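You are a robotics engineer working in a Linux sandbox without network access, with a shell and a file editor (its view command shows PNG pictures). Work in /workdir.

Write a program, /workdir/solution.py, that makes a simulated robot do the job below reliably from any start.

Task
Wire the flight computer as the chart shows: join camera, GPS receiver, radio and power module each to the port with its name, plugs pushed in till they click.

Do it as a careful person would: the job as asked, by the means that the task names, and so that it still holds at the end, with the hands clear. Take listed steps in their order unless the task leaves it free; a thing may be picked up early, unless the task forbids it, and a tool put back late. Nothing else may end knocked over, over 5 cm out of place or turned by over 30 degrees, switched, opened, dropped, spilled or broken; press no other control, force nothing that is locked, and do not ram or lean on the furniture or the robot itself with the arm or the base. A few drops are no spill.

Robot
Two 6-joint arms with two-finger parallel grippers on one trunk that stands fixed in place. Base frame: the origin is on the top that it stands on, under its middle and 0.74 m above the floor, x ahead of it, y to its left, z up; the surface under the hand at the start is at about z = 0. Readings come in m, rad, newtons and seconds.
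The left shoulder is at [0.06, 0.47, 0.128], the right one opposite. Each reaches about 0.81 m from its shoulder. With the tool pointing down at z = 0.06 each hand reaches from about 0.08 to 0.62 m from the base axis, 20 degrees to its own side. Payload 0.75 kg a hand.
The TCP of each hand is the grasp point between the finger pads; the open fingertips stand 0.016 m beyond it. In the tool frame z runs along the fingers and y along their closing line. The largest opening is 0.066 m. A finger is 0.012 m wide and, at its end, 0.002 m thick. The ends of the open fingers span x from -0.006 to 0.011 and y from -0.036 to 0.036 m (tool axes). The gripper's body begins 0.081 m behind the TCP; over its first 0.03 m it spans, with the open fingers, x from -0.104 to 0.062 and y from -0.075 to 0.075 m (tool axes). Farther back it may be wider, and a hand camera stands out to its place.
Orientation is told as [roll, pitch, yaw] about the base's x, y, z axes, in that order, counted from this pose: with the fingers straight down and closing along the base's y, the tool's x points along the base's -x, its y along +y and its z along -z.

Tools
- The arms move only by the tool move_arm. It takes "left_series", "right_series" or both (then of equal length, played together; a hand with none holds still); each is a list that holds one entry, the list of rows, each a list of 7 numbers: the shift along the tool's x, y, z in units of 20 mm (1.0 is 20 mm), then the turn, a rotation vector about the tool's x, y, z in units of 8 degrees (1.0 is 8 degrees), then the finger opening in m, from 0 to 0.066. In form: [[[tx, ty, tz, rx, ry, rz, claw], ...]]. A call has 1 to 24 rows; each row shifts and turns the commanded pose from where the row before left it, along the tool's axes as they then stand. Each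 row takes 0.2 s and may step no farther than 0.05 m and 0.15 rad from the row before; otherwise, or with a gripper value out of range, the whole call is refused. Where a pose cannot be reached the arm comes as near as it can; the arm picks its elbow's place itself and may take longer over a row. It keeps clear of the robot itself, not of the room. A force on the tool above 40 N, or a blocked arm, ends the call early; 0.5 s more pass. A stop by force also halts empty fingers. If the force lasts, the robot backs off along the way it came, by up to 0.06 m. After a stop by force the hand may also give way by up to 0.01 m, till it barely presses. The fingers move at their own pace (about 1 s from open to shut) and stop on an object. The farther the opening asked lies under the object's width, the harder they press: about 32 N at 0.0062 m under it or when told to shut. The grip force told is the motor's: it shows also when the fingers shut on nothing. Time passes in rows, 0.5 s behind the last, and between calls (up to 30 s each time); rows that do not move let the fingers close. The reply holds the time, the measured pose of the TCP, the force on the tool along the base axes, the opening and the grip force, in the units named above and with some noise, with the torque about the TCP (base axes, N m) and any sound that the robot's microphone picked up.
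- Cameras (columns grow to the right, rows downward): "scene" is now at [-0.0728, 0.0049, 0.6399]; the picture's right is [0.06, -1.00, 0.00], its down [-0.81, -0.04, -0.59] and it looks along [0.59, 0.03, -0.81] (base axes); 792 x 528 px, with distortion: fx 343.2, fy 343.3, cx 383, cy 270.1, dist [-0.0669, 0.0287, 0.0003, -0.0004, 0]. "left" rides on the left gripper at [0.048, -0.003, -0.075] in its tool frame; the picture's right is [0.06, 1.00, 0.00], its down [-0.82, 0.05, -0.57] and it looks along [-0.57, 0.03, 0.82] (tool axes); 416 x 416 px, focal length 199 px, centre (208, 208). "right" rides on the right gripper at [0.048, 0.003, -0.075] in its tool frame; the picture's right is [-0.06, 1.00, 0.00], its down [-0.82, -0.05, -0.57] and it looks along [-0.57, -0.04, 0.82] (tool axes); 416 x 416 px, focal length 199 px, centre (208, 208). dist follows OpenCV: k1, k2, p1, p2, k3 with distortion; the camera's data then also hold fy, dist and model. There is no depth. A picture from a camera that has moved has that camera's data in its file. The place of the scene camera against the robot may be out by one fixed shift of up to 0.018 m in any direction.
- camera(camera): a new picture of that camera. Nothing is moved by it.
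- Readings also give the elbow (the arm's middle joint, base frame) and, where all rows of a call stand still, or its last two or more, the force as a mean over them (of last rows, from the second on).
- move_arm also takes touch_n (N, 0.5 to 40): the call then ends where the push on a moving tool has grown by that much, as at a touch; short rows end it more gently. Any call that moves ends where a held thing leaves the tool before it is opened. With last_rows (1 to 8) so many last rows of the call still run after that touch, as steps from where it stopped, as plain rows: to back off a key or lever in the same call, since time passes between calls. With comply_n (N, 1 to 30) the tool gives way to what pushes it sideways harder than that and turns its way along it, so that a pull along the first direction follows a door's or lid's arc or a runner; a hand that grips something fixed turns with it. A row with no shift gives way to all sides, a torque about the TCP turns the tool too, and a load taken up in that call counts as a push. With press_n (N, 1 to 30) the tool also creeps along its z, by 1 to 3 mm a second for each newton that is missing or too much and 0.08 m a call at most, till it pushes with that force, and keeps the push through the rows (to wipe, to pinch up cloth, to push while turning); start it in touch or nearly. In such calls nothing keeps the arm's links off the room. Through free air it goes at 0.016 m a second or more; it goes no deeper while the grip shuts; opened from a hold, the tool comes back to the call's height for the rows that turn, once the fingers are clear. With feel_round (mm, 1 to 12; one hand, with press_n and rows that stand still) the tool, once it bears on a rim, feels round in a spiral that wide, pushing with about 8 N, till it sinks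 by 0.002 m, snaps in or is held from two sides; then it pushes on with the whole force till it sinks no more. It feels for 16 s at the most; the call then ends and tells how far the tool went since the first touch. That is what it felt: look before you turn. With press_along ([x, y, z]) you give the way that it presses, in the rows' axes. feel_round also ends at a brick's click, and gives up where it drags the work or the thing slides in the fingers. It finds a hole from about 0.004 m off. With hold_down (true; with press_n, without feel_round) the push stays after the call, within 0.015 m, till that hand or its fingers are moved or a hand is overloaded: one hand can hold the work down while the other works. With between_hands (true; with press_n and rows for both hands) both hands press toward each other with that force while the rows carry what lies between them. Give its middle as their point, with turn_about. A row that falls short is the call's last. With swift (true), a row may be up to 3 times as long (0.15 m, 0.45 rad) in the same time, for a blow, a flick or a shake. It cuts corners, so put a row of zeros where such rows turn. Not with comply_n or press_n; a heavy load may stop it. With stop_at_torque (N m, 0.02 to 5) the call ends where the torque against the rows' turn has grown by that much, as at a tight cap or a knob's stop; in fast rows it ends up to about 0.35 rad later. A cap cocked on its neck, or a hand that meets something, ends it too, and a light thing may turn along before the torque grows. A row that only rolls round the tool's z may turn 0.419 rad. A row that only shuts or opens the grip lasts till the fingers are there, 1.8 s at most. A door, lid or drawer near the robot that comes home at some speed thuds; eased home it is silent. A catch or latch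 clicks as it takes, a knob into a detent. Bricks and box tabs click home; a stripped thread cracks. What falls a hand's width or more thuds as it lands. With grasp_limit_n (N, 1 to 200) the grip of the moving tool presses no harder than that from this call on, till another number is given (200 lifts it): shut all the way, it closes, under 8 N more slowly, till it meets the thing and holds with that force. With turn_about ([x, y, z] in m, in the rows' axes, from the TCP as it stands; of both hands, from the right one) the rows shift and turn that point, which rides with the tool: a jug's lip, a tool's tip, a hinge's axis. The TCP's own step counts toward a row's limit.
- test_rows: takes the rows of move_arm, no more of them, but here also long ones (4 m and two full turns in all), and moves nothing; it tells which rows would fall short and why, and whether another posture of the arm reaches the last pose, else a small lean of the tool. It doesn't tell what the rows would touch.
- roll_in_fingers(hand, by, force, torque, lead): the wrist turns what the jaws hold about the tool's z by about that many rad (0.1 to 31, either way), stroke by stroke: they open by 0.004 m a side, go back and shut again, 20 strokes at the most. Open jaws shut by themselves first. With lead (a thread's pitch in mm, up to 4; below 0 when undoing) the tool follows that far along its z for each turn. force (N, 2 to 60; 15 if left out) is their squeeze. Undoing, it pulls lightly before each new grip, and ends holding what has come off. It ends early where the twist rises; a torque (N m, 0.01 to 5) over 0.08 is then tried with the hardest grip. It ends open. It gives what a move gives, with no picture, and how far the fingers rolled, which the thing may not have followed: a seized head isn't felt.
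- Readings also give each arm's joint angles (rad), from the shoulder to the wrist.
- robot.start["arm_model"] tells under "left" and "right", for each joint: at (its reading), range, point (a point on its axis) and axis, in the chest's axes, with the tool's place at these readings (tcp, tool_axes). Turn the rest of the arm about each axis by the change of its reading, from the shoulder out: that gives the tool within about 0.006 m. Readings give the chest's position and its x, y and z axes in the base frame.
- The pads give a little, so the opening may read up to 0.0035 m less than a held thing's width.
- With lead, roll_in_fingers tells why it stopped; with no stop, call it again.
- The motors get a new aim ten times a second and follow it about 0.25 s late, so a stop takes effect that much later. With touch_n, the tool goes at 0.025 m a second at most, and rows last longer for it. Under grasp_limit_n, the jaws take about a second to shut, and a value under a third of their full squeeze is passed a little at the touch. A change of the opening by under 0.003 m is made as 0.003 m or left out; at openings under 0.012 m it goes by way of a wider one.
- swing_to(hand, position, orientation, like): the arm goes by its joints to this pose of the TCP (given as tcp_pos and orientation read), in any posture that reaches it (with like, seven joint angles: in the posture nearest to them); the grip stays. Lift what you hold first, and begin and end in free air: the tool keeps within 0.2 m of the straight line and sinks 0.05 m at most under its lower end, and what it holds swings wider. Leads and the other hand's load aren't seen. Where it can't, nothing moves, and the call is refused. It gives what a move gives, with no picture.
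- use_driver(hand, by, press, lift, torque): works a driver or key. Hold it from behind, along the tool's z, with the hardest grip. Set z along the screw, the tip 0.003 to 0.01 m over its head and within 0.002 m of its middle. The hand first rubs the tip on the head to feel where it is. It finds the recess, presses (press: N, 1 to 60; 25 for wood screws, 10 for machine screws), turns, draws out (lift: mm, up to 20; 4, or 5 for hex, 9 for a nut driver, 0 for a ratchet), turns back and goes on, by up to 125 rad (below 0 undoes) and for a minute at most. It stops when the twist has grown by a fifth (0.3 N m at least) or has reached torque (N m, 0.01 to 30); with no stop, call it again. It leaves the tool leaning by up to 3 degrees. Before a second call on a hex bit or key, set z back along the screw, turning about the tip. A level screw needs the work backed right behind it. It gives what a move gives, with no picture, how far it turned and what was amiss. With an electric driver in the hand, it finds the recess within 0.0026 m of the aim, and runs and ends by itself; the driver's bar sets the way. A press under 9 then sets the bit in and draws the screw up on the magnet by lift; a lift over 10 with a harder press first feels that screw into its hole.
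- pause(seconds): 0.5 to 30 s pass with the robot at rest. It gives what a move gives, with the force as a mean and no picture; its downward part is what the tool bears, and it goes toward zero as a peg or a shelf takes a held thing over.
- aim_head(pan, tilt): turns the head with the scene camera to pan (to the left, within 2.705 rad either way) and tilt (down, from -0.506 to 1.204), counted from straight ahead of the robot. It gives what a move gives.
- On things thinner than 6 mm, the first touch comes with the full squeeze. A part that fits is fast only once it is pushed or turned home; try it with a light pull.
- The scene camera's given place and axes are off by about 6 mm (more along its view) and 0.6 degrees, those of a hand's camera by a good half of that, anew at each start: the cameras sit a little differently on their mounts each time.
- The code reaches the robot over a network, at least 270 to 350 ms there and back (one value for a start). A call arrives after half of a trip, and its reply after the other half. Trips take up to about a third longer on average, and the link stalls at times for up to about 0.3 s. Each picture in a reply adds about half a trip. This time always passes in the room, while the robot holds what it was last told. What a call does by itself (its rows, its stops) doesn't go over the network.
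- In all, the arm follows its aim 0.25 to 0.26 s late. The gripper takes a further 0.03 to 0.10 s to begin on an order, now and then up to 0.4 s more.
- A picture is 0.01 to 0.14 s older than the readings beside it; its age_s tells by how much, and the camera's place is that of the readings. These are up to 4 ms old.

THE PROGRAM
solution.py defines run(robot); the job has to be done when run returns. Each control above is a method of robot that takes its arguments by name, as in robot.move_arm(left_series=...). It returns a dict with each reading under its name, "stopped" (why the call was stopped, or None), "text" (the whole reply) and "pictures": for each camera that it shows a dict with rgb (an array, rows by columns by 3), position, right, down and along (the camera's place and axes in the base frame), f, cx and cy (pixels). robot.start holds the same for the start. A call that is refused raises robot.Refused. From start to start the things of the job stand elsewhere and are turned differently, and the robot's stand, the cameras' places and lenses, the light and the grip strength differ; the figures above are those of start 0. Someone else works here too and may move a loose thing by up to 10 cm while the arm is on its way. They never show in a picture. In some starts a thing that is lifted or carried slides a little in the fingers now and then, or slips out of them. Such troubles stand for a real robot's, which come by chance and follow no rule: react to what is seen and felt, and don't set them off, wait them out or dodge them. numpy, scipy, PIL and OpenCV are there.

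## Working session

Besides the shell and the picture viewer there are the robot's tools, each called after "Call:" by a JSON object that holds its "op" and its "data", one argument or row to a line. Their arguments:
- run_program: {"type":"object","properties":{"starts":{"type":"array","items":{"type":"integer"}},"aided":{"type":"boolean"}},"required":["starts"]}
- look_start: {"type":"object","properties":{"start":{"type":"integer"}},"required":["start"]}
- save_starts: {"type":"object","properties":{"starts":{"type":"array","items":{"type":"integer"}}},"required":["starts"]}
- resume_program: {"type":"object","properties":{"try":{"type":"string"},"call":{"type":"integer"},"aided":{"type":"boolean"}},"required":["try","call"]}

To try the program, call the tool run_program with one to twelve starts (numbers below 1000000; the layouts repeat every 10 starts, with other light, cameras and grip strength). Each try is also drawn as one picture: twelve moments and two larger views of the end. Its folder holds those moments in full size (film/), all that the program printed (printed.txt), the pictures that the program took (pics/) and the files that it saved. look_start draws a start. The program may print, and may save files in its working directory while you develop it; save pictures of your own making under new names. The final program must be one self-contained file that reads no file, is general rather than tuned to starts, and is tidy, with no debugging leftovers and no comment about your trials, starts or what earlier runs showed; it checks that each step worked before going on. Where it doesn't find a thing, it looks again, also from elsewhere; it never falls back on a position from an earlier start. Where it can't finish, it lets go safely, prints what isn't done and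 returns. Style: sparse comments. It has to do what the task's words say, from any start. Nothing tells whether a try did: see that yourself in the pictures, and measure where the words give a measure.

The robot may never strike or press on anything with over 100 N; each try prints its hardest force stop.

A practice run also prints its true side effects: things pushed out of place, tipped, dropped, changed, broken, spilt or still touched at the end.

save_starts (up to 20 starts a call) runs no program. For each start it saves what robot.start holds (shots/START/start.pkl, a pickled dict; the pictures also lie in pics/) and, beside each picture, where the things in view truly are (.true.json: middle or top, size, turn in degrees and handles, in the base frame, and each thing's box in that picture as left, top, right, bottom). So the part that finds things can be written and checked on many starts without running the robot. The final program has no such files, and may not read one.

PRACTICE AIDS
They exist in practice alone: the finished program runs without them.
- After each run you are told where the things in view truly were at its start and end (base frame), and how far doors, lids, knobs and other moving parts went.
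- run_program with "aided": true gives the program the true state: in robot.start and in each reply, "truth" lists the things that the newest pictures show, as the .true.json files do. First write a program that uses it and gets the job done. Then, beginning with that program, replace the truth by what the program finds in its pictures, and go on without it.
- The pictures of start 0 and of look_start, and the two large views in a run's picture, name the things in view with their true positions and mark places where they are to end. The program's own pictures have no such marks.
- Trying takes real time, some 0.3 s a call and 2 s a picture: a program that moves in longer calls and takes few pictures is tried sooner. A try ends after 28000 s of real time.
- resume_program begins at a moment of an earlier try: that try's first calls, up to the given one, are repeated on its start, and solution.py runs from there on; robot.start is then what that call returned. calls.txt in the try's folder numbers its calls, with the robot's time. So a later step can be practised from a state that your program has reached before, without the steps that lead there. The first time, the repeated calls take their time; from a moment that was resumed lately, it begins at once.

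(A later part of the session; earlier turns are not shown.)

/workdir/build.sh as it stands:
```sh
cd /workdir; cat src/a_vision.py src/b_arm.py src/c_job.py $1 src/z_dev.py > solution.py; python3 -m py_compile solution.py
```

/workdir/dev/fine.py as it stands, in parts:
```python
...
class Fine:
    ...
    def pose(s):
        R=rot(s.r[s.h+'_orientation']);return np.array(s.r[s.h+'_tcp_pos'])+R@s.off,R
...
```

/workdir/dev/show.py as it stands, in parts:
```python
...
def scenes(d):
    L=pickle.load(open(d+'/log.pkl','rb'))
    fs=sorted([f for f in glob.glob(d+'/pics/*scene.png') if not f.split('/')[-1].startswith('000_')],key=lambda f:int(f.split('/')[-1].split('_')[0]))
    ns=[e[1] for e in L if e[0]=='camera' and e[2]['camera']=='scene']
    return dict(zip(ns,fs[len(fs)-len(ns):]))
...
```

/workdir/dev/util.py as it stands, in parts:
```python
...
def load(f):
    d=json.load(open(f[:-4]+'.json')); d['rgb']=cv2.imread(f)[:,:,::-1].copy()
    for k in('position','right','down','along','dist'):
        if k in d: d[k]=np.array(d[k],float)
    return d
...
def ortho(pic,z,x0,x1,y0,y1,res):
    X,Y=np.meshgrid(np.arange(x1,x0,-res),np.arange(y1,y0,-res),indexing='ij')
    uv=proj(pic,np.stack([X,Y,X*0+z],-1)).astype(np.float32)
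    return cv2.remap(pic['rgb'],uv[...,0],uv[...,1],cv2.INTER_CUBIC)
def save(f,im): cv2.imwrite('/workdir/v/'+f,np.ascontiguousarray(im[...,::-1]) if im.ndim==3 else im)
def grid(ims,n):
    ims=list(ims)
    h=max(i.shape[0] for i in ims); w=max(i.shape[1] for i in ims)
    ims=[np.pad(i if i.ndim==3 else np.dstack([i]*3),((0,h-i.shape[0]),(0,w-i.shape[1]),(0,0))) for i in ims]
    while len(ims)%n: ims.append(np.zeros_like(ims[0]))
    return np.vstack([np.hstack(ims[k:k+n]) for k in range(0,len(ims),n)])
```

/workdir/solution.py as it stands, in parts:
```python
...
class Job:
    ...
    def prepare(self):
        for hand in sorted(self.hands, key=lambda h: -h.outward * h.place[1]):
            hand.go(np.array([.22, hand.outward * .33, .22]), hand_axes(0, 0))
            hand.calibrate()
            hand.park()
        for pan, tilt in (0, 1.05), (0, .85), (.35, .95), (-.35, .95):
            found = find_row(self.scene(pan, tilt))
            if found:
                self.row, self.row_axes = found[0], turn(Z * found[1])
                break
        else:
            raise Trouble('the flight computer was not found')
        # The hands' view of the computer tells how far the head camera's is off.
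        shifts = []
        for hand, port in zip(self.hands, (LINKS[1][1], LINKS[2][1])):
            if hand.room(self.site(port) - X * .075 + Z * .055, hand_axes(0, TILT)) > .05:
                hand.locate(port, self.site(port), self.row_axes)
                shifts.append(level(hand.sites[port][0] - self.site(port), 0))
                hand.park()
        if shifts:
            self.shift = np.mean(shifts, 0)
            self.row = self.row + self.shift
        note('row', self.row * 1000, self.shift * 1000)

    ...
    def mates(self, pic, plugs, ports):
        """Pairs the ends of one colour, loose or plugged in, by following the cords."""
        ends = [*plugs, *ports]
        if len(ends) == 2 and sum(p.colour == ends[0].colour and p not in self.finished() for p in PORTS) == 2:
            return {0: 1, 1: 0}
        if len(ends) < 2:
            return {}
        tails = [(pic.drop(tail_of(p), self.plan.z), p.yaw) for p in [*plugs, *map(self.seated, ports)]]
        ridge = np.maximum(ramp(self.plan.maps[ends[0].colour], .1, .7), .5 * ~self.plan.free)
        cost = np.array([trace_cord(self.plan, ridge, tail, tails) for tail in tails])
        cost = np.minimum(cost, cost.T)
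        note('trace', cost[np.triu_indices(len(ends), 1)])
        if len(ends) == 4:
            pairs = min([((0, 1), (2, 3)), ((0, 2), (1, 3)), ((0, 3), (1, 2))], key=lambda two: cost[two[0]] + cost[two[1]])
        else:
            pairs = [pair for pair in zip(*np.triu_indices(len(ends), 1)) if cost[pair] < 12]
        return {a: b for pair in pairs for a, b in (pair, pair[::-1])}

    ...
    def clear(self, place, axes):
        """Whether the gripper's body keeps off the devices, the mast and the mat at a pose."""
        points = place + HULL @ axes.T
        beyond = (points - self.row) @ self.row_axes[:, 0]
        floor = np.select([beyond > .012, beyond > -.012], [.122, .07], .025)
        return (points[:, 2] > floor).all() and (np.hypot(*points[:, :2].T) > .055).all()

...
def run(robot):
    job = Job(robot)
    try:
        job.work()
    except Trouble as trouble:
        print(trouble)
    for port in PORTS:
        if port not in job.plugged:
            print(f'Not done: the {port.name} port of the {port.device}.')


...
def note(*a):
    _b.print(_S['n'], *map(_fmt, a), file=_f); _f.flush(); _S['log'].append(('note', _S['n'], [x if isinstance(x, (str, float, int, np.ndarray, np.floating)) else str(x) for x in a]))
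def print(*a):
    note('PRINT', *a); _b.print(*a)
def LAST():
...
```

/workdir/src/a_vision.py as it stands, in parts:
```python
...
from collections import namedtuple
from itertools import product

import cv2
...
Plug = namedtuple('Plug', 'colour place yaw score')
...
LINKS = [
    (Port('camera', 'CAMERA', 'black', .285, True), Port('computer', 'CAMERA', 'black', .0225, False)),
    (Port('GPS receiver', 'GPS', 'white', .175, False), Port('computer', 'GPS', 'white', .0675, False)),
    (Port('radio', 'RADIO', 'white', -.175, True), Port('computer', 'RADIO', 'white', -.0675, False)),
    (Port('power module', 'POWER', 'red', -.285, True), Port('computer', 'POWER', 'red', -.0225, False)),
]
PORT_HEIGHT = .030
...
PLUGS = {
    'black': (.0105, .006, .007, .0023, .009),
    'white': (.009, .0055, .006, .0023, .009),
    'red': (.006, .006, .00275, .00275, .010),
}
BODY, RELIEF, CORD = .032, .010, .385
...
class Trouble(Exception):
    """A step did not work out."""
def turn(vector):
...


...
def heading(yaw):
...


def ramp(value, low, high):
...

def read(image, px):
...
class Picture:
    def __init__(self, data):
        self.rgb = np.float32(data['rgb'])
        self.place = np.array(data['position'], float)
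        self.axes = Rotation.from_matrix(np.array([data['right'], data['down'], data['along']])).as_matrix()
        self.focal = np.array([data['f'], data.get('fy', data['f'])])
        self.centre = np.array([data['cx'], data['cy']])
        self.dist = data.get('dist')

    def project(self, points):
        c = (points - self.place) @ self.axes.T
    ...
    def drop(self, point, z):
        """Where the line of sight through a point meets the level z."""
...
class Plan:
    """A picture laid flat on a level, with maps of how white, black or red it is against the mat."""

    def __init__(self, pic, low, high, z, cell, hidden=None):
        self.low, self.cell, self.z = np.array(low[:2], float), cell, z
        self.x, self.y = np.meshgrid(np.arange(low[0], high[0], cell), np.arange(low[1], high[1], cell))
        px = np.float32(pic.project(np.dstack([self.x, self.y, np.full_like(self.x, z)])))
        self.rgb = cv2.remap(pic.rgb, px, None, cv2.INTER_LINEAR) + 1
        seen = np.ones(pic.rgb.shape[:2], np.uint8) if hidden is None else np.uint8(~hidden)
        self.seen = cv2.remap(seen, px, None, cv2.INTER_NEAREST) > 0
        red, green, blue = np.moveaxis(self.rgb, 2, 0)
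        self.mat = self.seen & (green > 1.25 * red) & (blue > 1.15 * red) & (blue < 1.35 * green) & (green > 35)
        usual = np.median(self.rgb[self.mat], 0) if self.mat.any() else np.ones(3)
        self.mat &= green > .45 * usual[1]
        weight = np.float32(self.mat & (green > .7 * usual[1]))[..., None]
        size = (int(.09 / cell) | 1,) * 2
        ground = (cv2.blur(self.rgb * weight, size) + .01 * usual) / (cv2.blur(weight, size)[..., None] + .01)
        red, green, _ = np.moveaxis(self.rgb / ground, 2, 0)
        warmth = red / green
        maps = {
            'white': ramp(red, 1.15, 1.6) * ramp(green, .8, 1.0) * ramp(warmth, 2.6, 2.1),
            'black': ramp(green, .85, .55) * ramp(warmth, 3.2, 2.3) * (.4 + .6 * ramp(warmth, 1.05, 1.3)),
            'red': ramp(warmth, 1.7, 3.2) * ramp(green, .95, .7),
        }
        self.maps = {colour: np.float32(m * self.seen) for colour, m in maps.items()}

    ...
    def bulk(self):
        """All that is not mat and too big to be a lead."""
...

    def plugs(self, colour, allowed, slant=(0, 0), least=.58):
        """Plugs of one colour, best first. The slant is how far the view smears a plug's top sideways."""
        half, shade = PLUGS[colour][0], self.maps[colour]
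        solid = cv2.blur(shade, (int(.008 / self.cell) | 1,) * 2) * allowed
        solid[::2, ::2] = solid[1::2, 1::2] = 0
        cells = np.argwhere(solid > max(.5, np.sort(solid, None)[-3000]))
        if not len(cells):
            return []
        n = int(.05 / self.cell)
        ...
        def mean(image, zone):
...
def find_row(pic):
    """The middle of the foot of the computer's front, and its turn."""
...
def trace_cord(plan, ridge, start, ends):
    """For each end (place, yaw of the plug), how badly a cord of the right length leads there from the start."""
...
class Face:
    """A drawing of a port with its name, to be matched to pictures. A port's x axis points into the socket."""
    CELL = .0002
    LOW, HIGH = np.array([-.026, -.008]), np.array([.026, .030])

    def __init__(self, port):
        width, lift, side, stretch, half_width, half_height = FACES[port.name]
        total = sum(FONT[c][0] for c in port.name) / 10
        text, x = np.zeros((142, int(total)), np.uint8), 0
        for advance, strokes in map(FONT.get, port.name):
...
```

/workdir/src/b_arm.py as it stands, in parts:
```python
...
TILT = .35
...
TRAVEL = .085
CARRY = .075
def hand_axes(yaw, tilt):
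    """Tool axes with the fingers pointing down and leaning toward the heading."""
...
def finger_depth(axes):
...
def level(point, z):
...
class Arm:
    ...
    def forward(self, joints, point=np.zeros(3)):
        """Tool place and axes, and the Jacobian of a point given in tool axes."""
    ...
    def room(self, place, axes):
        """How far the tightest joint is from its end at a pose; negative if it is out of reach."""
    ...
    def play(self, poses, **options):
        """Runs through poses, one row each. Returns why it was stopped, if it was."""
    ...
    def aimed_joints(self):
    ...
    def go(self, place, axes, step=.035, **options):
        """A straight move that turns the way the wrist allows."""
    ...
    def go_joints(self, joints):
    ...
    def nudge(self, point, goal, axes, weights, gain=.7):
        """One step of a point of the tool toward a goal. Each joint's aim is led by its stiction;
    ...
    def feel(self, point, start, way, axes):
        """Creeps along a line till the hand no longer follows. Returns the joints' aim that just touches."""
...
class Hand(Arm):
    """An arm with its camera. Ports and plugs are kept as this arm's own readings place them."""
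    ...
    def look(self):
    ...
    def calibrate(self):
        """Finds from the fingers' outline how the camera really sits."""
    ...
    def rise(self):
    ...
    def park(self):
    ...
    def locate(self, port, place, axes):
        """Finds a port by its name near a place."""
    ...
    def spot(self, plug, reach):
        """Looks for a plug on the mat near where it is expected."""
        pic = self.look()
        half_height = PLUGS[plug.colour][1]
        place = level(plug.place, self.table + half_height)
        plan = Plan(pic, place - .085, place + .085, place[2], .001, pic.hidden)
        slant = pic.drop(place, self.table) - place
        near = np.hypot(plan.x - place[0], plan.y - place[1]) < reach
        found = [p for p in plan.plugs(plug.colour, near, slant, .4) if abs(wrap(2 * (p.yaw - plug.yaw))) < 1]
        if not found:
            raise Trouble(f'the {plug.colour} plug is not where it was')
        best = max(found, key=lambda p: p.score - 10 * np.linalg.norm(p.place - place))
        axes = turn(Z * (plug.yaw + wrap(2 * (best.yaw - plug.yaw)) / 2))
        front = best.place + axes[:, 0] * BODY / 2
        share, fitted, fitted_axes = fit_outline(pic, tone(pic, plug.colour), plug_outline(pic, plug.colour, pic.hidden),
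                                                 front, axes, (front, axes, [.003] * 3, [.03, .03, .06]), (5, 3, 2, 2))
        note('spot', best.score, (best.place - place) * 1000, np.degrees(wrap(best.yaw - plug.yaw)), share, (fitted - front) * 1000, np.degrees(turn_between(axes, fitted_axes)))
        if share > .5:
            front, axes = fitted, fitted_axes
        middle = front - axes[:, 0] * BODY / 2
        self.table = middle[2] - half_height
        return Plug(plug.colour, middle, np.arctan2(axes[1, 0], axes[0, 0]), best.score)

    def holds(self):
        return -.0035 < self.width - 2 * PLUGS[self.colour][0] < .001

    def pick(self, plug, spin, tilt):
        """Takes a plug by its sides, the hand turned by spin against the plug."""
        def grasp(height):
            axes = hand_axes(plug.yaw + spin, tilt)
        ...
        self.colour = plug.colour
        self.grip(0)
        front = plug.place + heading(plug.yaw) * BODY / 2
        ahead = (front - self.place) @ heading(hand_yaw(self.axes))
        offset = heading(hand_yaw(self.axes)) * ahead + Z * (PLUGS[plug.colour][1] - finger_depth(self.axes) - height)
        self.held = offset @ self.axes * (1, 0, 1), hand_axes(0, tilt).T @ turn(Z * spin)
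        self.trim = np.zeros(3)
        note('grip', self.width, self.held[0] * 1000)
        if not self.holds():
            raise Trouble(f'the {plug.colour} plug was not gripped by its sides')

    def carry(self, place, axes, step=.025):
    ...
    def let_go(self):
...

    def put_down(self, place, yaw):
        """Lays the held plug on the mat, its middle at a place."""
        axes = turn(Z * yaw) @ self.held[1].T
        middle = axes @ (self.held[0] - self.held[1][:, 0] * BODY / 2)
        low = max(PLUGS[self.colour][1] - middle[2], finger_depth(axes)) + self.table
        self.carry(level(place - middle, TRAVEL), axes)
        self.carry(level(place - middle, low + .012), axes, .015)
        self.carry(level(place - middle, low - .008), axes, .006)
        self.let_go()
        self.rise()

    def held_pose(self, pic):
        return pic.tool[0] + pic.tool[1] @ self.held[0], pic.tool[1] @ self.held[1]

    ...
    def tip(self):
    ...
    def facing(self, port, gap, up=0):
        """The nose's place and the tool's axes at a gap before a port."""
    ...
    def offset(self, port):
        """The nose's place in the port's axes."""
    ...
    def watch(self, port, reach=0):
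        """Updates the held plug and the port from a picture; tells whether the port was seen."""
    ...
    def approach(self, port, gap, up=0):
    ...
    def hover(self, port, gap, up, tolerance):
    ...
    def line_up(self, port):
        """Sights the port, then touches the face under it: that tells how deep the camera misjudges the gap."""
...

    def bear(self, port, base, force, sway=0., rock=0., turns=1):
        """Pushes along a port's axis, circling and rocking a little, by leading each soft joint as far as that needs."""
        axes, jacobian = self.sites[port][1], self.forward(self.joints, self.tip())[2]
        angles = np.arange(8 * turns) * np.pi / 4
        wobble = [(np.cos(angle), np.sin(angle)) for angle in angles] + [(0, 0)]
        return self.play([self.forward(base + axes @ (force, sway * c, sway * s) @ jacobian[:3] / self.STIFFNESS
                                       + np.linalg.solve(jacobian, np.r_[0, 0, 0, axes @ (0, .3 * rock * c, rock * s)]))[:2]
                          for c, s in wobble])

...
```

View /workdir/v/a.png

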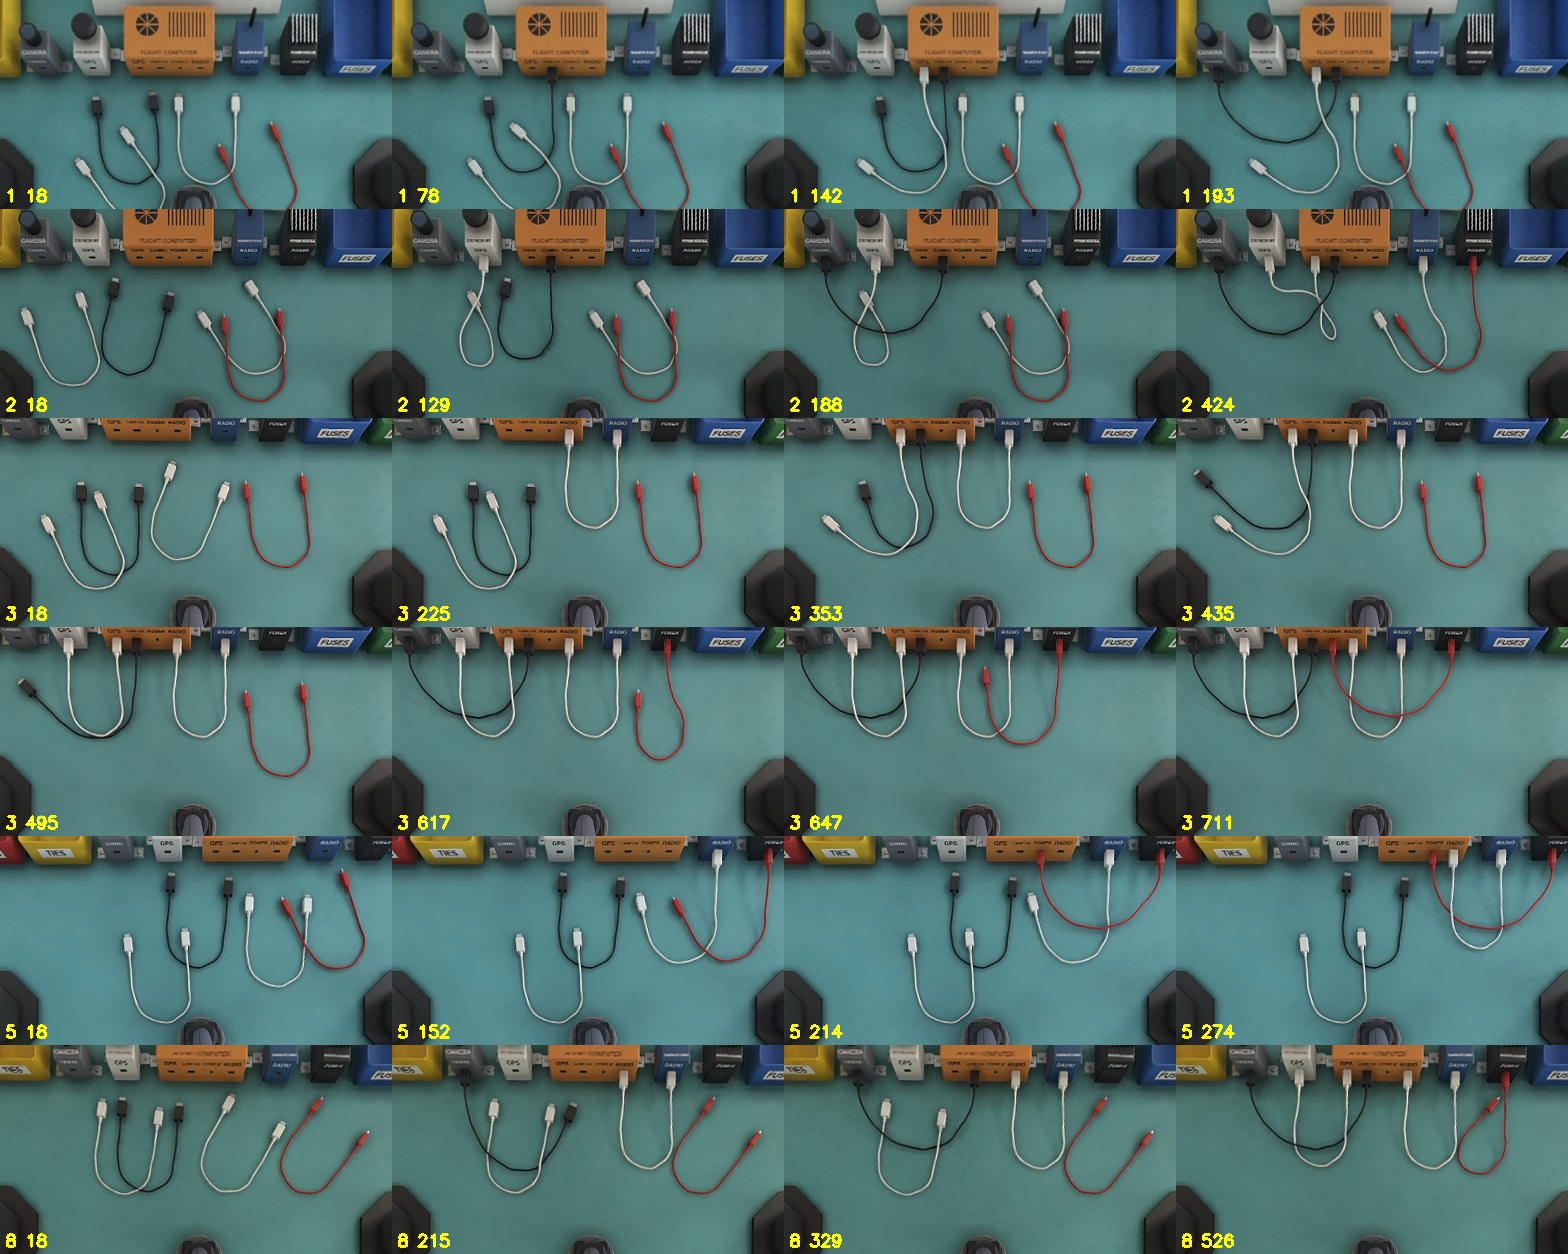

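```bash
cd /workdir; cp -r src dev/src_021; cat > src/c_job.py <<'E'


PORTS = [port for link in LINKS for port in link]
PARTNER = {a: b for link in LINKS for a, b in (link, link[::-1])}
# Corners of the gripper's body and of its camera, in tool axes.
HULL = np.array([*product((-.104, -.02, .062), (-.075, 0, .075), (-.081, -.11)),
                 *product((.04, .075), (-.025, .025), (-.06, -.1))])
Step = namedtuple('Step', 'cost plug port hand spin tilt direct sure plan')


def tail_of(plug):
    return plug.place - heading(plug.yaw) * (BODY / 2 + RELIEF)


def cord_line(a, b):
    """About how a cord lies between two plugs."""
    t = np.linspace(0, 1, 60)[:, None]
    for bulge in np.arange(.02, .32, .005):
        line = ((1 - t) ** 2 * ((1 + 2 * t) * tail_of(a) - 3 * t * bulge * heading(a.yaw))
                + t ** 2 * ((3 - 2 * t) * tail_of(b) - 3 * (1 - t) * bulge * heading(b.yaw)))[:, :2]
        if np.linalg.norm(np.diff(line, axis=0), axis=1).sum() > CORD:
            break
    return line


def clearance(line, plug):
    spine = plug.place[:2] + np.outer((-.01, .005, .02), heading(plug.yaw)[:2])
    return np.linalg.norm(line[:, None] - spine, axis=2).min()


class Order:
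    """Rates the orders of work, chiefly by the plugs that would lie under a cord when their turn comes.

    Ends 2n and 2n + 1 belong to one lead; each is a loose plug, a port with a plug in it, or unknown.
    A state tells for each end which port it is in."""

    def __init__(self, ends, seated):
        self.ends, self.seated = ends, seated
        self.now = tuple(end if isinstance(end, Port) else None for end in ends)
        self.unmatched = {port.colour for i, port in enumerate(self.now) if port and not ends[i ^ 1]}
        self.cover, self.fit, self.rest = cache(self.cover), cache(self.fit), cache(self.rest)

    def sure(self, i):
        return bool(self.ends[i ^ 1]) or self.ends[i].colour not in self.unmatched

    def cover(self, i, first, ports):
        plugs = [self.seated(port) if port else end for port, end in zip(ports, self.ends[first:])]
        if not any(ports) or not all(plugs):
            return 0
        line = cord_line(*plugs)
        own_cut = {first: line[22:], first + 1: line[:-22]}
        return ramp(clearance(own_cut.get(i, line), self.ends[i]), .04, .01) * (2 if all(ports) else 1)

    def fit(self, i, port):
        """The cost of beginning a lead at a port: long ways, a twist, or dragging its other end."""
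        plug, mate = self.ends[i], self.ends[i ^ 1]
        near, far = self.seated(port), self.seated(PARTNER[port])
        if not mate:
            return 2 + np.linalg.norm(plug.place - near.place)
        straight, crossed = (np.sum(np.square([plug.place - a.place, mate.place - b.place]))
                             for a, b in ((near, far), (far, near)))
        drag = max(np.linalg.norm(tail_of(mate) - tail_of(near)) - .24, 0)
        return 2 * straight + 1.5 * (straight > crossed) + 4 * drag

    def moves(self, state):
        for i, plug in enumerate(self.ends):
            if not plug or state[i]:
                continue
            covered = sum(self.cover(i, k, state[k:k + 2]) for k in range(0, len(state), 2))
            if state[i ^ 1]:
                costs = {PARTNER[state[i ^ 1]]: 0}
            else:
                costs = {port: self.fit(i, port) for port in PORTS if port.colour == plug.colour
                         and port not in state and (PARTNER[port] not in state or not self.sure(i))}
            for port, cost in costs.items():
                yield covered + cost, i, port, (*state[:i], port, *state[i + 1:])

    def rest(self, state):
        return min((cost + self.rest(after) for cost, _, _, after in self.moves(state)), default=0)


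class Job:
    def __init__(self, robot):
        self.robot = robot
        self.hands = [Hand(robot, 'left'), Hand(robot, 'right')]
        self.plugged, self.setbacks = set(), []
        self.row = self.row_axes = None
        self.shift = np.zeros(3)

    def scene(self, pan=0, tilt=1.05):
        self.robot.aim_head(pan=pan, tilt=tilt)
        pic = Picture(self.robot.camera(camera='scene')['pictures']['scene'])
        pic.place += self.shift
        return pic

    def site(self, port):
        return self.row + self.row_axes @ (0, port.offset, PORT_HEIGHT)

    def seated(self, port):
        yaw = np.arctan2(self.row_axes[1, 0], self.row_axes[0, 0])
        return Plug(port.colour, self.site(port) - heading(yaw) * BODY / 2, yaw, 1)

    def prepare(self):
        for hand in sorted(self.hands, key=lambda h: -h.outward * h.place[1]):
            hand.go(np.array([.22, hand.outward * .33, .22]), hand_axes(0, 0))
            hand.calibrate()
            hand.park()
        for pan, tilt in (0, 1.05), (0, .85), (.35, .95), (-.35, .95):
            found = find_row(self.scene(pan, tilt))
            if found:
                self.row, self.row_axes = found[0], turn(Z * found[1])
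                break
        else:
            raise Trouble('the flight computer was not found')
        # The hands' view of the computer tells how far the head camera's is off.
        shifts = []
        for hand, port in zip(self.hands, (LINKS[1][1], LINKS[2][1])):
            if self.can_plug(hand, port, TILT):
                if attempt(hand.locate, port, self.site(port), self.row_axes):
                    shifts.append(level(hand.sites[port][0] - self.site(port), 0))
                hand.park()
        if shifts:
            self.shift = np.mean(shifts, 0)
            self.row = self.row + self.shift
        note('row', self.row * 1000, self.shift * 1000)

    def further_views(self):
        for pan in .4, -.4:
            yield self.scene(pan, 1.15)
        for hand in self.hands:
            hand.go(np.array([self.row[0] - .15, hand.outward * .18, .2]), hand_axes(0, -.3))
            pic = hand.look()
            hand.park()
            yield pic

    def loose_plugs(self, pic, plan, least):
        allowed = plan.free.copy()
        empty = [pic.drop(self.site(port) - self.row_axes[:, 0] * .022, plan.z) for port in self.plugged]
        empty += [step.plug.place for step in self.setbacks if len(self.setbacks_at(step.plug)) > 3]
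        for place in empty:
            allowed &= np.hypot(plan.x - place[0], plan.y - place[1]) > .022
        return {colour: plan.plugs(colour, allowed, least=least)[:sum(
            port.colour == colour and port not in self.plugged for port in PORTS)] for colour in PLUGS}

    def finished(self):
        return [link for link in LINKS if self.plugged.issuperset(link)]

    def leads(self, pic, plan, colour, plugs):
        """Pairs the ends of one colour, loose or plugged in, by following the cords."""
        links = [link for link in LINKS if link[0].colour == colour and link not in self.finished()]
        begun = [port for link in links for port in link if port in self.plugged]
        ends = [*plugs, *begun]
        pairs = [(0, 1)] if len(links) == 1 and len(ends) == 2 else []
        if len(links) > 1 and len(ends) > 1:
            tails = [(pic.drop(tail_of(plug), plan.z), plug.yaw) for plug in [*plugs, *map(self.seated, begun)]]
            ridge = np.maximum(ramp(plan.maps[colour], .1, .7), .5 * ~plan.free)
            cost = np.array([trace_cord(plan, ridge, tail, tails) for tail in tails])
            cost = np.pad(np.minimum(cost, cost.T), (0, 4 - len(ends)), constant_values=12)
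            note('trace', cost[np.triu_indices(4, 1)])
            ways = [((0, 1), (2, 3)), ((0, 2), (1, 3)), ((0, 3), (1, 2))]
            ranked = sorted((sum(min(cost[pair], 25) for pair in way), way) for way in ways
                            if not any(len(plugs) <= a and b < len(ends) for a, b in way))
            if ranked[0][0] + 5 < ranked[1][0]:
                pairs = [(a, b) for a, b in ranked[0][1] if b < len(ends)]
        lone = [(end, None) for i, end in enumerate(ends) if not any(i in pair for pair in pairs)]
        return [(ends[a], ends[b]) for a, b in pairs] + lone

    def clear(self, place, axes):
        """Whether the gripper's body keeps off the devices, the mast and the mat at a pose."""
        points = place + HULL @ axes.T
        beyond = (points - self.row) @ self.row_axes[:, 0]
        floor = np.select([beyond > .012, beyond > -.012], [.122, .07], .025)
        return (points[:, 2] > floor).all() and (np.hypot(*points[:, :2].T) > .055).all()

    def can_pick(self, hand, place, yaw, tilt):
        axes = hand_axes(yaw, tilt)
        return self.clear(level(place, .018), axes) and all(hand.room(level(place, z), axes) > .04 for z in (.015, TRAVEL))

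    def can_plug(self, hand, port, tilt):
        axes = self.row_axes @ hand_axes(0, tilt)
        return all(hand.room(self.site(port) + self.row_axes @ (x, 0, z), axes) > .04 for x, z in ((0, .012), (-.075, .055)))

    def cords_over(self, plug, margin):
        """The finished links whose cord may be caught between the fingers along with a plug."""
        return [link for link in self.finished() if clearance(cord_line(*map(self.seated, link)), plug) < margin]

    def setbacks_at(self, plug):
        return [step for step in self.setbacks if np.linalg.norm(step.plug.place - plug.place) < .02]

    def choose(self, pic, least):
        """The best next step that a picture shows."""
        plan = Plan(pic, (-.12, -.62), (self.row[0] + .08, .62), .007, .0015)
        before_row = (np.dstack([plan.x, plan.y]) - self.row[:2]) @ self.row_axes[:2, 0] < -.008
        plan.free = before_row & (plan.x > -.05) & (abs(plan.y) < .52) & ~plan.bulk()
        loose = self.loose_plugs(pic, plan, least)
        note('loose', {c: [round(float(p.score), 2) for p in v] for c, v in loose.items()})
        leads = self.finished() + [lead for colour in loose for lead in self.leads(pic, plan, colour, loose[colour])]
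        order, steps = Order([end for lead in leads for end in lead], self.seated), []
        for cost, i, port, after in order.moves(order.now):
            plug = order.ends[i]
            tries = self.setbacks_at(plug)
            cost += order.rest(after) + plan.crowding(plug) + .2 * len(tries)
            free = order.sure(i) and (len(tries) > 1 or not self.cords_over(plug, .012))
            for hand, spin, tilt in product(self.hands, (0, np.pi), (TILT, .2, 0, -.25)):
                if self.can_pick(hand, plug.place, plug.yaw + spin, tilt):
                    direct = free and spin == 0 and tilt > .1 and self.can_plug(hand, port, tilt)
                    lever = abs(hand.pivots[1, 1] - (self.site(port) if direct else plug.place)[1])
                    repeats = sum((s.hand, s.spin, s.tilt) == (hand, spin, tilt) for s in tries)
                    repeats += direct * .5 * sum((s.hand, s.port) == (hand, port) for s in self.setbacks)
                    effort = .3 * (lever + repeats + TILT - tilt) + .4 * (not direct) + .1 * spin
                    steps.append(Step(cost + effort, plug, port, hand, spin, tilt, direct, order.sure(i), plan))
        note('costs', 'x:%.2f' % min([s.cost for s in steps] + [99]))
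        return min(steps, key=lambda step: (not step.sure, step.cost), default=None)

    def next_step(self, pic):
        first = self.choose(pic, .7) or self.choose(pic, .55)
        if first and first.sure:
            return first
        for other in self.further_views():
            step = self.choose(other, .55)
            if step and step.sure:
                return step
        return first or self.choose(pic, .4)

    def resting_place(self, step):
        """A bare spot within the cords' reach to lay the plug on, best where a hand can take it straight to the port."""
        plan, port, hand = step.plan, step.port, step.hand
        spots = np.array(list(product(np.arange(.12, self.row[0] - .055, .015), np.arange(-.4, .4, .015), [0])))

        def distance(place):
            return np.linalg.norm((spots - place)[:, :2], axis=1)

        cost = 2 * plan.at(cv2.blur(np.float32(~(plan.mat & plan.free)), (47, 35)), spots)
        cost += .5 * distance(self.site(port)) + distance(hand.place)
        for link in LINKS:
            if port not in link:
                line = cord_line(*map(self.seated, link))
                cost += (1 if link in self.finished() else .3) * ramp(np.min([*map(distance, np.c_[line, line[:, 0]])], 0), .045, .015)
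        for link in self.cords_over(step.plug, .025):
            cost += 30 * np.maximum(sum(distance(tail_of(self.seated(end))) for end in link) - CORD + .09, 0)
        if PARTNER[port] in self.plugged:
            cost += 30 * np.maximum(distance(tail_of(self.seated(PARTNER[port]))) - .27, 0)
        takers = [h for h in self.hands if self.can_plug(h, port, TILT)]
        options = list(product(spots[np.argsort(cost)[:(cost < cost.min() + 1.2).sum()]], (0, .5, -.5)))
        for spot, yaw in options:
            if self.can_pick(hand, spot, yaw + step.spin, step.tilt) and any(
                    all(self.can_pick(h, spot + Y * side, yaw, TILT) for side in (-.025, .025)) for h in takers):
                return spot, yaw
        for spot, yaw in options:
            if self.can_pick(hand, spot, yaw + step.spin, step.tilt):
                return spot, yaw
        return step.plug.place, step.plug.yaw

    def connect(self, step):
        hand, port = step.hand, step.port
        note('connect', step.plug.colour, step.plug.place * 1000, np.degrees(step.plug.yaw), port[:2], hand.side, step.spin, step.tilt, step.direct)
        if step.direct and port not in hand.sites:
            hand.locate(port, self.site(port), self.row_axes)
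        hand.pick(step.plug, step.spin, step.tilt)
        if step.direct:
            hand.insert(port)

    def withdraw(self, step):
        """Lets go of a plug that is home, lays down one that is not, and takes the hand away."""
        hand = step.hand
        if hand.clicked():
            self.plugged.add(step.port)
        else:
            self.setbacks.append(step)
            for _ in range(2):
                if hand.holds():
                    note('lay', *self.resting_place(step))
                    attempt(hand.put_down, self.row_axes[:, 0], *self.resting_place(step))
        hand.let_go()
        if not any(attempt(hand.park) for _ in range(3)):
            raise Trouble(f'the {hand.side} arm cannot be drawn back')

    def emptied(self, ports, bare, before, now):
        """Those of the ports that look more like when they were bare than like before."""
        def patch(pic, port):
            half_width, half_height = PLUGS[port.colour][:2]
            top = list(product(np.linspace(-BODY, 0, 17), np.linspace(-half_width, half_width, 9), [half_height]))
            px = pic.project(self.site(port) + top @ self.row_axes.T)
            return np.array([read(channel, px) for channel in np.moveaxis(pic.rgb, 2, 0)])

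        def change(pic, port):
            return abs(patch(pic, port) - patch(now, port)).mean()

        note('changes', [(p[:2], round(change(bare, p)), round(change(before, p))) for p in ports])
        return {port for port in ports if change(bare, port) < change(before, port)}

    def work(self):
        self.prepare()
        bare = pic = self.scene()
        for _ in range(30):
            step = len(self.plugged) < len(PORTS) and self.next_step(pic)
            if not step:
                return
            earlier, step.hand.heard = set(self.plugged), ''
            attempt(self.connect, step)
            self.withdraw(step)
            before, pic = pic, self.scene()
            if 'pop' in step.hand.heard:
                self.plugged -= self.emptied(earlier, bare, before, pic)


def attempt(action, *args):
    try:
        action(*args)
    except Trouble as trouble:
        print(trouble)
        return False
    return True


def run(robot):
    job = Job(robot)
    attempt(job.work)
    for port in PORTS:
        if port not in job.plugged:
            print(f'Not done: the {port.name} port of the {port.device}.')
E
python3 - <<'E'
import re
s=open('src/a_vision.py').read()
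s=s.replace("from itertools import product\n","from functools import cache\nfrom itertools import product\n")
s=s.replace("""        self.dist = data.get('dist')
""","""        self.dist = data.get('dist')
        self.hidden = np.zeros(self.rgb.shape[:2], bool)
""")
s=s.replace("def __init__(self, pic, low, high, z, cell, hidden=None):","def __init__(self, pic, low, high, z, cell):")
s=s.replace("""        seen = np.ones(pic.rgb.shape[:2], np.uint8) if hidden is None else np.uint8(~hidden)
        self.seen = cv2.remap(seen, px, None, cv2.INTER_NEAREST) > 0
""","""        self.seen = cv2.remap(np.uint8(~pic.hidden), px, None, cv2.INTER_NEAREST) > 0
""")
s=s.replace("""    def plugs(self, colour, allowed, slant=(0, 0), least=.58):""","""    def crowding(self, plug):
        \"\"\"The share of the fingers' places beside a plug that something lies on.\"\"\"
        sides = np.outer((1, -1), PLUGS[plug.colour][0] + np.array([.006, .008, .01])).ravel()
        spots = np.array(list(product(np.linspace(-.008, .012, 6), sides, [0])))
        return self.at(np.max(list(self.maps.values()), 0), plug.place + spots @ turn(Z * plug.yaw).T).mean()

    def plugs(self, colour, allowed, least, slant=(0, 0)):""")
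open('src/a_vision.py','w').write(s)
s=open('src/b_arm.py').read()
s=s.replace("place[2], .001, pic.hidden)","place[2], .001)").replace("plan.plugs(plug.colour, near, slant, .4)","plan.plugs(plug.colour, near, .4, slant)")
s=s.replace("""    def holds(self):
        return -.0035 < self.width - 2 * PLUGS[self.colour][0] < .001
""","""    def holds(self):
        return self.colour is not None and self.width > .007

    def clicked(self):
        return self.heard.rfind('snap') > self.heard.rfind('pop')
""")
s=s.replace("""        if not self.holds():
            raise Trouble(f'the {plug.colour} plug was not gripped by its sides')""","""        if not -.0035 < self.width - 2 * PLUGS[plug.colour][0] < .001:
            raise Trouble(f'the {plug.colour} plug was not gripped by its sides')""")
a=s.index("    def put_down(");b=s.index("    def held_pose(")
s=s[:a]+'''    def put_down(self, ahead, place, yaw):
        """Draws the held plug back from the row and lays it on the mat, its middle at a place."""
        if self.place[2] > self.table + .03:
            self.carry(self.aim[0] - ahead * .025, self.aim[1], .008)
        self.rise()
        axes = turn(Z * yaw) @ self.held[1].T
        middle = axes @ (self.held[0] - self.held[1][:, 0] * BODY / 2)
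        low = max(PLUGS[self.colour][1] - middle[2], finger_depth(axes)) + self.table
        self.carry(level(place - middle, CARRY), axes)
        self.carry(level(place - middle, low + .02), axes, .015)
        self.go_joints(self.feel(np.zeros(3), level(self.place, low), -Z, self.axes))
        self.let_go()

'''+s[b:]
a=s.index("    def bear(")
s=s[:a]+'''    def bear(self, port, base, force, sway, rock, turns):
        """Pushes along a port's axis, circling and rocking a little, by leading each soft joint as far as that needs."""
        axes, jacobian = self.sites[port][1], self.forward(self.joints, self.tip())[2]
        poses = []
        for c, s in [heading(k * np.pi / 4)[:2] for k in range(8 * turns)] + [(0, 0)]:
            lead = axes @ (force, sway * c, sway * s) @ jacobian[:3] / self.STIFFNESS
            rocking = np.linalg.solve(jacobian, np.r_[0, 0, 0, axes @ (0, .3 * rock * c, rock * s)])
            poses.append(self.forward(base + lead + rocking)[:2])
        return self.play(poses)

    def push(self, port):
        """Sets the nose into the socket's mouth and pushes it home. Returns the force that it came to."""
        self.hover(port, .004, 0, .001)
        self.watch(port)
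        self.hover(port, .002, 0, .0006)
        self.nudge(self.tip(), *self.facing(port, -.0005), (1, 1, 1), 1)
        base, force = self.aimed_joints(), 5
        glide = np.linalg.inv(self.forward(self.joints, self.tip())[2])[:, :3] @ self.sites[port][1]
        stopped = self.bear(port, base, force, 4, 0, 2)
        self.watch(port)
        mouth = at = self.offset(port)
        note('push', force, at * 1000, LAST())
        while not (stopped or self.clicked()) and force < 29 and np.linalg.norm(self.force) < 31:
            if at[0] < (.0006 if force < 11 else .002) or abs(at[2] - mouth[2]) > .0045:
                break
            # A plug can swivel between the pads, so the hand is led against any rise or fall.
            force += 3
            stopped = self.bear(port, base + glide @ (at - Z * 2.5 * (at[2] - mouth[2])), force, 1.5, .022, 1)
            at = self.offset(port)
            note('push', force, at * 1000, LAST())
        if not stopped:
            self.go_joints(base + glide @ at)
        return force

    def insert(self, port):
        place, axes = self.sites[port]
        back = max((self.place - place) @ axes[:, 0] + .06, 0)
        self.carry(level(self.aim[0] - axes[:, 0] * back, CARRY), self.aim[1], .02)
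        goal, tool = self.facing(port, .045)
        self.carry(level(goal - tool @ self.tip(), CARRY), tool)
        for count in range(6):
            if count % 2 == 0:
                self.line_up(port)
            force = self.push(port)
            if self.clicked():
                self.watch(port)
                self.let_go()
                self.go(level(self.aim[0] - axes[:, 0] * .015, TRAVEL + .01), self.aim[1], .015)
                return
            if force > 11:
                break
            self.approach(port, .008)
        raise Trouble(f'the {self.colour} plug did not click into the {port.name} port of the {port.device}')
'''
open('src/b_arm.py','w').write(s)
E
sh build.sh; cat > dev/planv.py <<'E'
import sys; sys.path[:0]=['/workdir/dev','/workdir']
import os,time; os.chdir('/tmp')
from util import *
import solution as S
class R: pass
ims=[]
for d in sorted(glob.glob('/workdir/runs/013_start*')):
    fs=sorted(glob.glob(d+'/pics/*scene.png'));raw=load(fs[1]);pic=S.Picture(raw)
    j=S.Job.__new__(S.Job);j.plugged=set();j.setbacks=[];f=S.find_row(pic);j.row,j.row_axes=f[0],S.turn(S.Z*f[1])
    plan=S.Plan(pic,(-.12,-.62),(j.row[0]+.08,.62),.007,.0015)
    plan.free=((np.dstack([plan.x,plan.y])-j.row[:2])@j.row_axes[:2,0]<-.008)&(plan.x>-.05)&(abs(plan.y)<.52)&~plan.bulk()
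    lo=j.loose_plugs(pic,plan,.7);leads=[l for c in lo for l in j.leads(pic,plan,c,lo[c])]
    t=time.time();o=S.Order([e for l in leads for e in l],j.seated);st=o.now;out=[]
    while True:
        m=[(c+o.rest(a),c,i,p,a) for c,i,p,a in o.moves(st)]
        if not m: break
        _,c,i,p,a=min(m,key=lambda x:x[0]);cov=sum(o.cover(i,k,st[k:k+2]) for k in range(0,8,2))
        out.append('%s%.0f>%s.%s %.2f/%.2f'%(o.ends[i].colour[0],o.ends[i].place[1]*1000,p.device[:3],p.name[:3],c,cov));st=a
    print(d[-1],'%.1fs'%(time.time()-t),'%.2f'%o.rest(o.now),' | '.join(out))
E
python3 dev/planv.py
```

```text
0 0.4s 0.55 w-116>rad.RAD 0.16/0.00 | w13>com.RAD 0.00/0.00 | w75>com.GPS 0.06/0.00 | b-51>com.CAM 0.06/0.00 | w187>GPS.GPS 0.00/0.00 | b76>cam.CAM 0.00/0.00 | r-162>com.POW 0.28/0.22 | r-292>pow.POW 0.00/0.00
1 0.4s 0.97 w40>com.RAD 0.02/0.00 | b99>com.CAM 0.04/0.00 | w158>com.GPS 0.12/0.00 | b229>cam.CAM 0.00/0.00 | w259>GPS.GPS 0.00/0.00 | r-180>pow.POW 0.11/0.00 | r-60>com.POW 0.68/0.68 | w-91>rad.RAD 0.00/0.00
2 0.4s 0.64 b64>com.CAM 0.07/0.00 | b190>cam.CAM 0.00/0.00 | w264>com.GPS 0.27/0.00 | w388>GPS.GPS 0.00/0.00 | w-20>com.RAD 0.03/0.00 | w-128>rad.RAD 0.00/0.00 | r-192>pow.POW 0.08/0.00 | r-65>com.POW 0.20/0.20
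3 0.4s 0.37 b132>com.CAM 0.09/0.00 | w222>com.GPS 0.11/0.00 | b264>cam.CAM 0.00/0.00 | w340>GPS.GPS 0.00/0.00 | w-64>rad.RAD 0.03/0.00 | w60>com.RAD 0.00/0.00 | r-246>pow.POW 0.13/0.00 | r-117>com.POW 0.00/0.00
4 0.4s 2.11 b4>com.CAM 0.05/0.00 | w47>com.GPS 0.05/0.00 | w181>GPS.GPS 0.00/0.00 | b129>cam.CAM 1.93/1.93 | w-119>com.RAD 0.05/0.00 | w-228>rad.RAD 0.00/0.00 | r-308>pow.POW 0.03/0.00 | r-173>com.POW 0.00/0.00
5 0.4s 1.47 w25>com.GPS 0.28/0.00 | w-257>rad.RAD 0.04/0.00 | r-207>com.POW 0.04/0.00 | w-122>com.RAD 0.69/0.69 | b-74>com.CAM 0.42/0.38 | b58>cam.CAM 0.00/0.00 | w155>GPS.GPS 0.00/0.00 | r-342>pow.POW 0.00/0.00
6 0.4s 1.58 w267>GPS.GPS 0.10/0.00 | b138>com.CAM 0.03/0.00 | w4>com.RAD 0.04/0.00 | w142>com.GPS 1.00/1.00 | b264>cam.CAM 0.00/0.00 | r-167>com.POW 0.41/0.00 | w-119>rad.RAD 0.00/0.00 | r-284>pow.POW 0.00/0.00
7 0.4s 1.52 b-6>com.CAM 0.07/0.00 | r-318>pow.POW 0.07/0.00 | r-202>com.POW 0.00/0.00 | w-147>GPS.GPS 0.96/0.00 | w187>com.RAD 0.42/0.00 | w56>rad.RAD 0.00/0.00 | b123>cam.CAM 0.00/0.00 | w-278>com.GPS 0.00/0.00
8 0.4s 0.72 b40>com.CAM 0.04/0.00 | b172>cam.CAM 0.00/0.00 | w-76>com.RAD 0.03/0.00 | w-190>rad.RAD 0.00/0.00 | w217>GPS.GPS 0.03/0.00 | w87>com.GPS 0.00/0.00 | r-276>com.POW 0.63/0.00 | r-383>pow.POW 0.00/0.00
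9 0.4s 2.46 b88>com.CAM 0.04/0.00 | w-23>com.RAD 0.02/0.00 | w-153>rad.RAD 0.00/0.00 | w142>com.GPS 0.26/0.16 | b219>cam.CAM 0.00/0.00 | w267>GPS.GPS 2.00/2.00 | r-322>pow.POW 0.14/0.00 | r-191>com.POW 0.00/0.00
```

```bash
cd /workdir; python3 - <<'E'
s=open('src/c_job.py').read()
s=s.replace("""        own_cut = {first: line[22:], first + 1: line[:-22]}
        return ramp(clearance(own_cut.get(i, line), self.ends[i]), .04, .01) * (2 if all(ports) else 1)
""","""        if i // 2 == first // 2:
            return ramp(clearance(line[22:] if i == first else line[:-22], self.ends[i]), .04, .01)
        return .6 * ramp(clearance(line, self.ends[i]), .04, .018)
""")
s=s.replace("""        return min(steps, key=lambda step: (not step.sure, step.cost), default=None)
""","""        steps.sort(key=lambda step: (not step.sure, step.cost))
        if steps and steps[0].direct and PARTNER[steps[0].port] in self.plugged:
            # A plug that the finished cord would come to lie on is moved aside first.
            line = self.cord((steps[0].port, PARTNER[steps[0].port]))
            for step in steps:
                if step.plug is not steps[0].plug and clearance(line, step.plug) < .018 and len(self.setbacks_at(step.plug)) < 2:
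                    return step._replace(direct=False)
        return steps[0] if steps else None
""")
s=s.replace("""    def prepare(self):""","""    def cord(self, link):
        return cord_line(*map(self.seated, link))

    def prepare(self):""")
s=s.replace("clearance(cord_line(*map(self.seated, link)), plug)","clearance(self.cord(link), plug)")
s=s.replace("""            if port not in link:
                line = cord_line(*map(self.seated, link))
                cost += (1 if link in self.finished() else .3) * ramp(np.min([*map(distance, np.c_[line, line[:, 0]])], 0), .045, .015)
""","""            if port not in link:
                nearest = np.min([distance(point) for point in self.cord(link)], 0)
                cost += ramp(nearest, .055, .025) * (1 if self.plugged.intersection(link) else .3)
""")
s=s.replace("np.linalg.norm((spots - place)[:, :2], axis=1)","np.linalg.norm(spots[:, :2] - place[:2], axis=1)")
open('src/c_job.py','w').write(s)
E
sh build.sh; python3 dev/planv.py; cat > dev/cordv.py <<'E'
import sys; sys.path[:0]=['/workdir/dev','/workdir']
import os,time; os.chdir('/tmp')
from show import scenes
from util import *
import solution as S
S.note=lambda *a:0
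ims=[];res=.0016
for r,n,pl in (('8',526,[0,1,2,3,4,5,6]),('3',353,[4,5,1,3]),('5',214,[4,6,7]),('2',424,[0,1,2,3,4,6]),('1',142,[1,3]),('4',401,[1,3,4,5,6,7])):
    Sc=scenes('/workdir/runs/021_start'+r);raw=load(Sc[n]);pic=S.Picture(raw)
    j=S.Job.__new__(S.Job);j.plugged={S.PORTS[k] for k in pl};j.setbacks=[];f=S.find_row(S.Picture(load(Sc[18])));j.row,j.row_axes=f[0],S.turn(S.Z*f[1])
    plan=S.Plan(pic,(-.12,-.62),(j.row[0]+.08,.62),.007,.0015)
    plan.free=((np.dstack([plan.x,plan.y])-j.row[:2])@j.row_axes[:2,0]<-.008)&(plan.x>-.05)&(abs(plan.y)<.52)&~plan.bulk()
    lo=j.loose_plugs(pic,plan,.7);leads=j.finished()+[l for c in lo for l in j.leads(pic,plan,c,lo[c])]
    im=ortho(raw,.007,0,.48,-.4,.4,res).copy()
    for l in leads:
        if not all(l): print('lone',r);continue
        line=S.cord_line(*[j.seated(e) if isinstance(e,S.Port) else e for e in l])
        cv2.polylines(im,[np.int32(np.c_[(.4-line[:,1])/res,(.48-line[:,0])/res])],False,(255,255,0),1)
    ims.append(im)
save('a.png',grid(ims,3))
E
python3 dev/cordv.py
```

```text
0 0.4s 0.43 w187>GPS.GPS 0.06/0.00 | r-292>pow.POW 0.06/0.00 | w-116>rad.RAD 0.16/0.00 | w13>com.RAD 0.00/0.00 | w75>com.GPS 0.00/0.00 | b-51>com.CAM 0.06/0.00 | b76>cam.CAM 0.00/0.00 | r-162>com.POW 0.09/0.09
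1 0.4s 0.77 w40>com.RAD 0.02/0.00 | b99>com.CAM 0.04/0.00 | w158>com.GPS 0.12/0.00 | b229>cam.CAM 0.00/0.00 | w259>GPS.GPS 0.00/0.00 | w-91>rad.RAD 0.00/0.00 | r-180>pow.POW 0.11/0.00 | r-60>com.POW 0.48/0.48
2 0.4s 0.53 w264>com.GPS 0.27/0.00 | b64>com.CAM 0.07/0.00 | b190>cam.CAM 0.00/0.00 | w388>GPS.GPS 0.00/0.00 | w-20>com.RAD 0.03/0.00 | w-128>rad.RAD 0.00/0.00 | r-192>pow.POW 0.08/0.00 | r-65>com.POW 0.08/0.08
3 0.4s 0.37 b132>com.CAM 0.09/0.00 | w222>com.GPS 0.11/0.00 | b264>cam.CAM 0.00/0.00 | w340>GPS.GPS 0.00/0.00 | w-64>rad.RAD 0.03/0.00 | w60>com.RAD 0.00/0.00 | r-246>pow.POW 0.13/0.00 | r-117>com.POW 0.00/0.00
4 0.4s 0.79 b4>com.CAM 0.05/0.00 | w47>com.GPS 0.05/0.00 | b129>cam.CAM 0.00/0.00 | w181>GPS.GPS 0.60/0.60 | w-119>com.RAD 0.05/0.00 | w-228>rad.RAD 0.00/0.00 | r-308>pow.POW 0.03/0.00 | r-173>com.POW 0.00/0.00
5 0.5s 1.24 w25>com.GPS 0.28/0.00 | w-257>rad.RAD 0.04/0.00 | r-207>com.POW 0.04/0.00 | r-342>pow.POW 0.00/0.00 | w-122>com.RAD 0.52/0.52 | b-74>com.CAM 0.35/0.31 | b58>cam.CAM 0.00/0.00 | w155>GPS.GPS 0.00/0.00
6 0.4s 0.96 w142>com.GPS 0.10/0.00 | w267>GPS.GPS 0.00/0.00 | b264>cam.CAM 0.03/0.00 | b138>com.CAM 0.50/0.50 | w4>com.RAD 0.04/0.00 | w-119>rad.RAD 0.00/0.00 | r-284>pow.POW 0.11/0.00 | r-167>com.POW 0.18/0.18
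7 0.6s 0.83 b-6>com.CAM 0.07/0.00 | w187>GPS.GPS 0.07/0.00 | w56>com.GPS 0.00/0.00 | b123>cam.CAM 0.60/0.60 | r-318>pow.POW 0.07/0.00 | w-147>com.RAD 0.01/0.00 | r-202>com.POW 0.00/0.00 | w-278>rad.RAD 0.00/0.00
8 0.4s 0.72 b40>com.CAM 0.04/0.00 | b172>cam.CAM 0.00/0.00 | w-76>com.RAD 0.03/0.00 | w-190>rad.RAD 0.00/0.00 | w217>GPS.GPS 0.03/0.00 | w87>com.GPS 0.00/0.00 | r-276>com.POW 0.63/0.00 | r-383>pow.POW 0.00/0.00
9 0.4s 1.03 w-23>com.RAD 0.02/0.00 | w-153>rad.RAD 0.00/0.00 | w267>GPS.GPS 0.10/0.00 | b88>com.CAM 0.04/0.00 | w142>com.GPS 0.13/0.13 | b219>cam.CAM 0.60/0.60 | r-322>pow.POW 0.14/0.00 | r-191>com.POW 0.00/0.00
```

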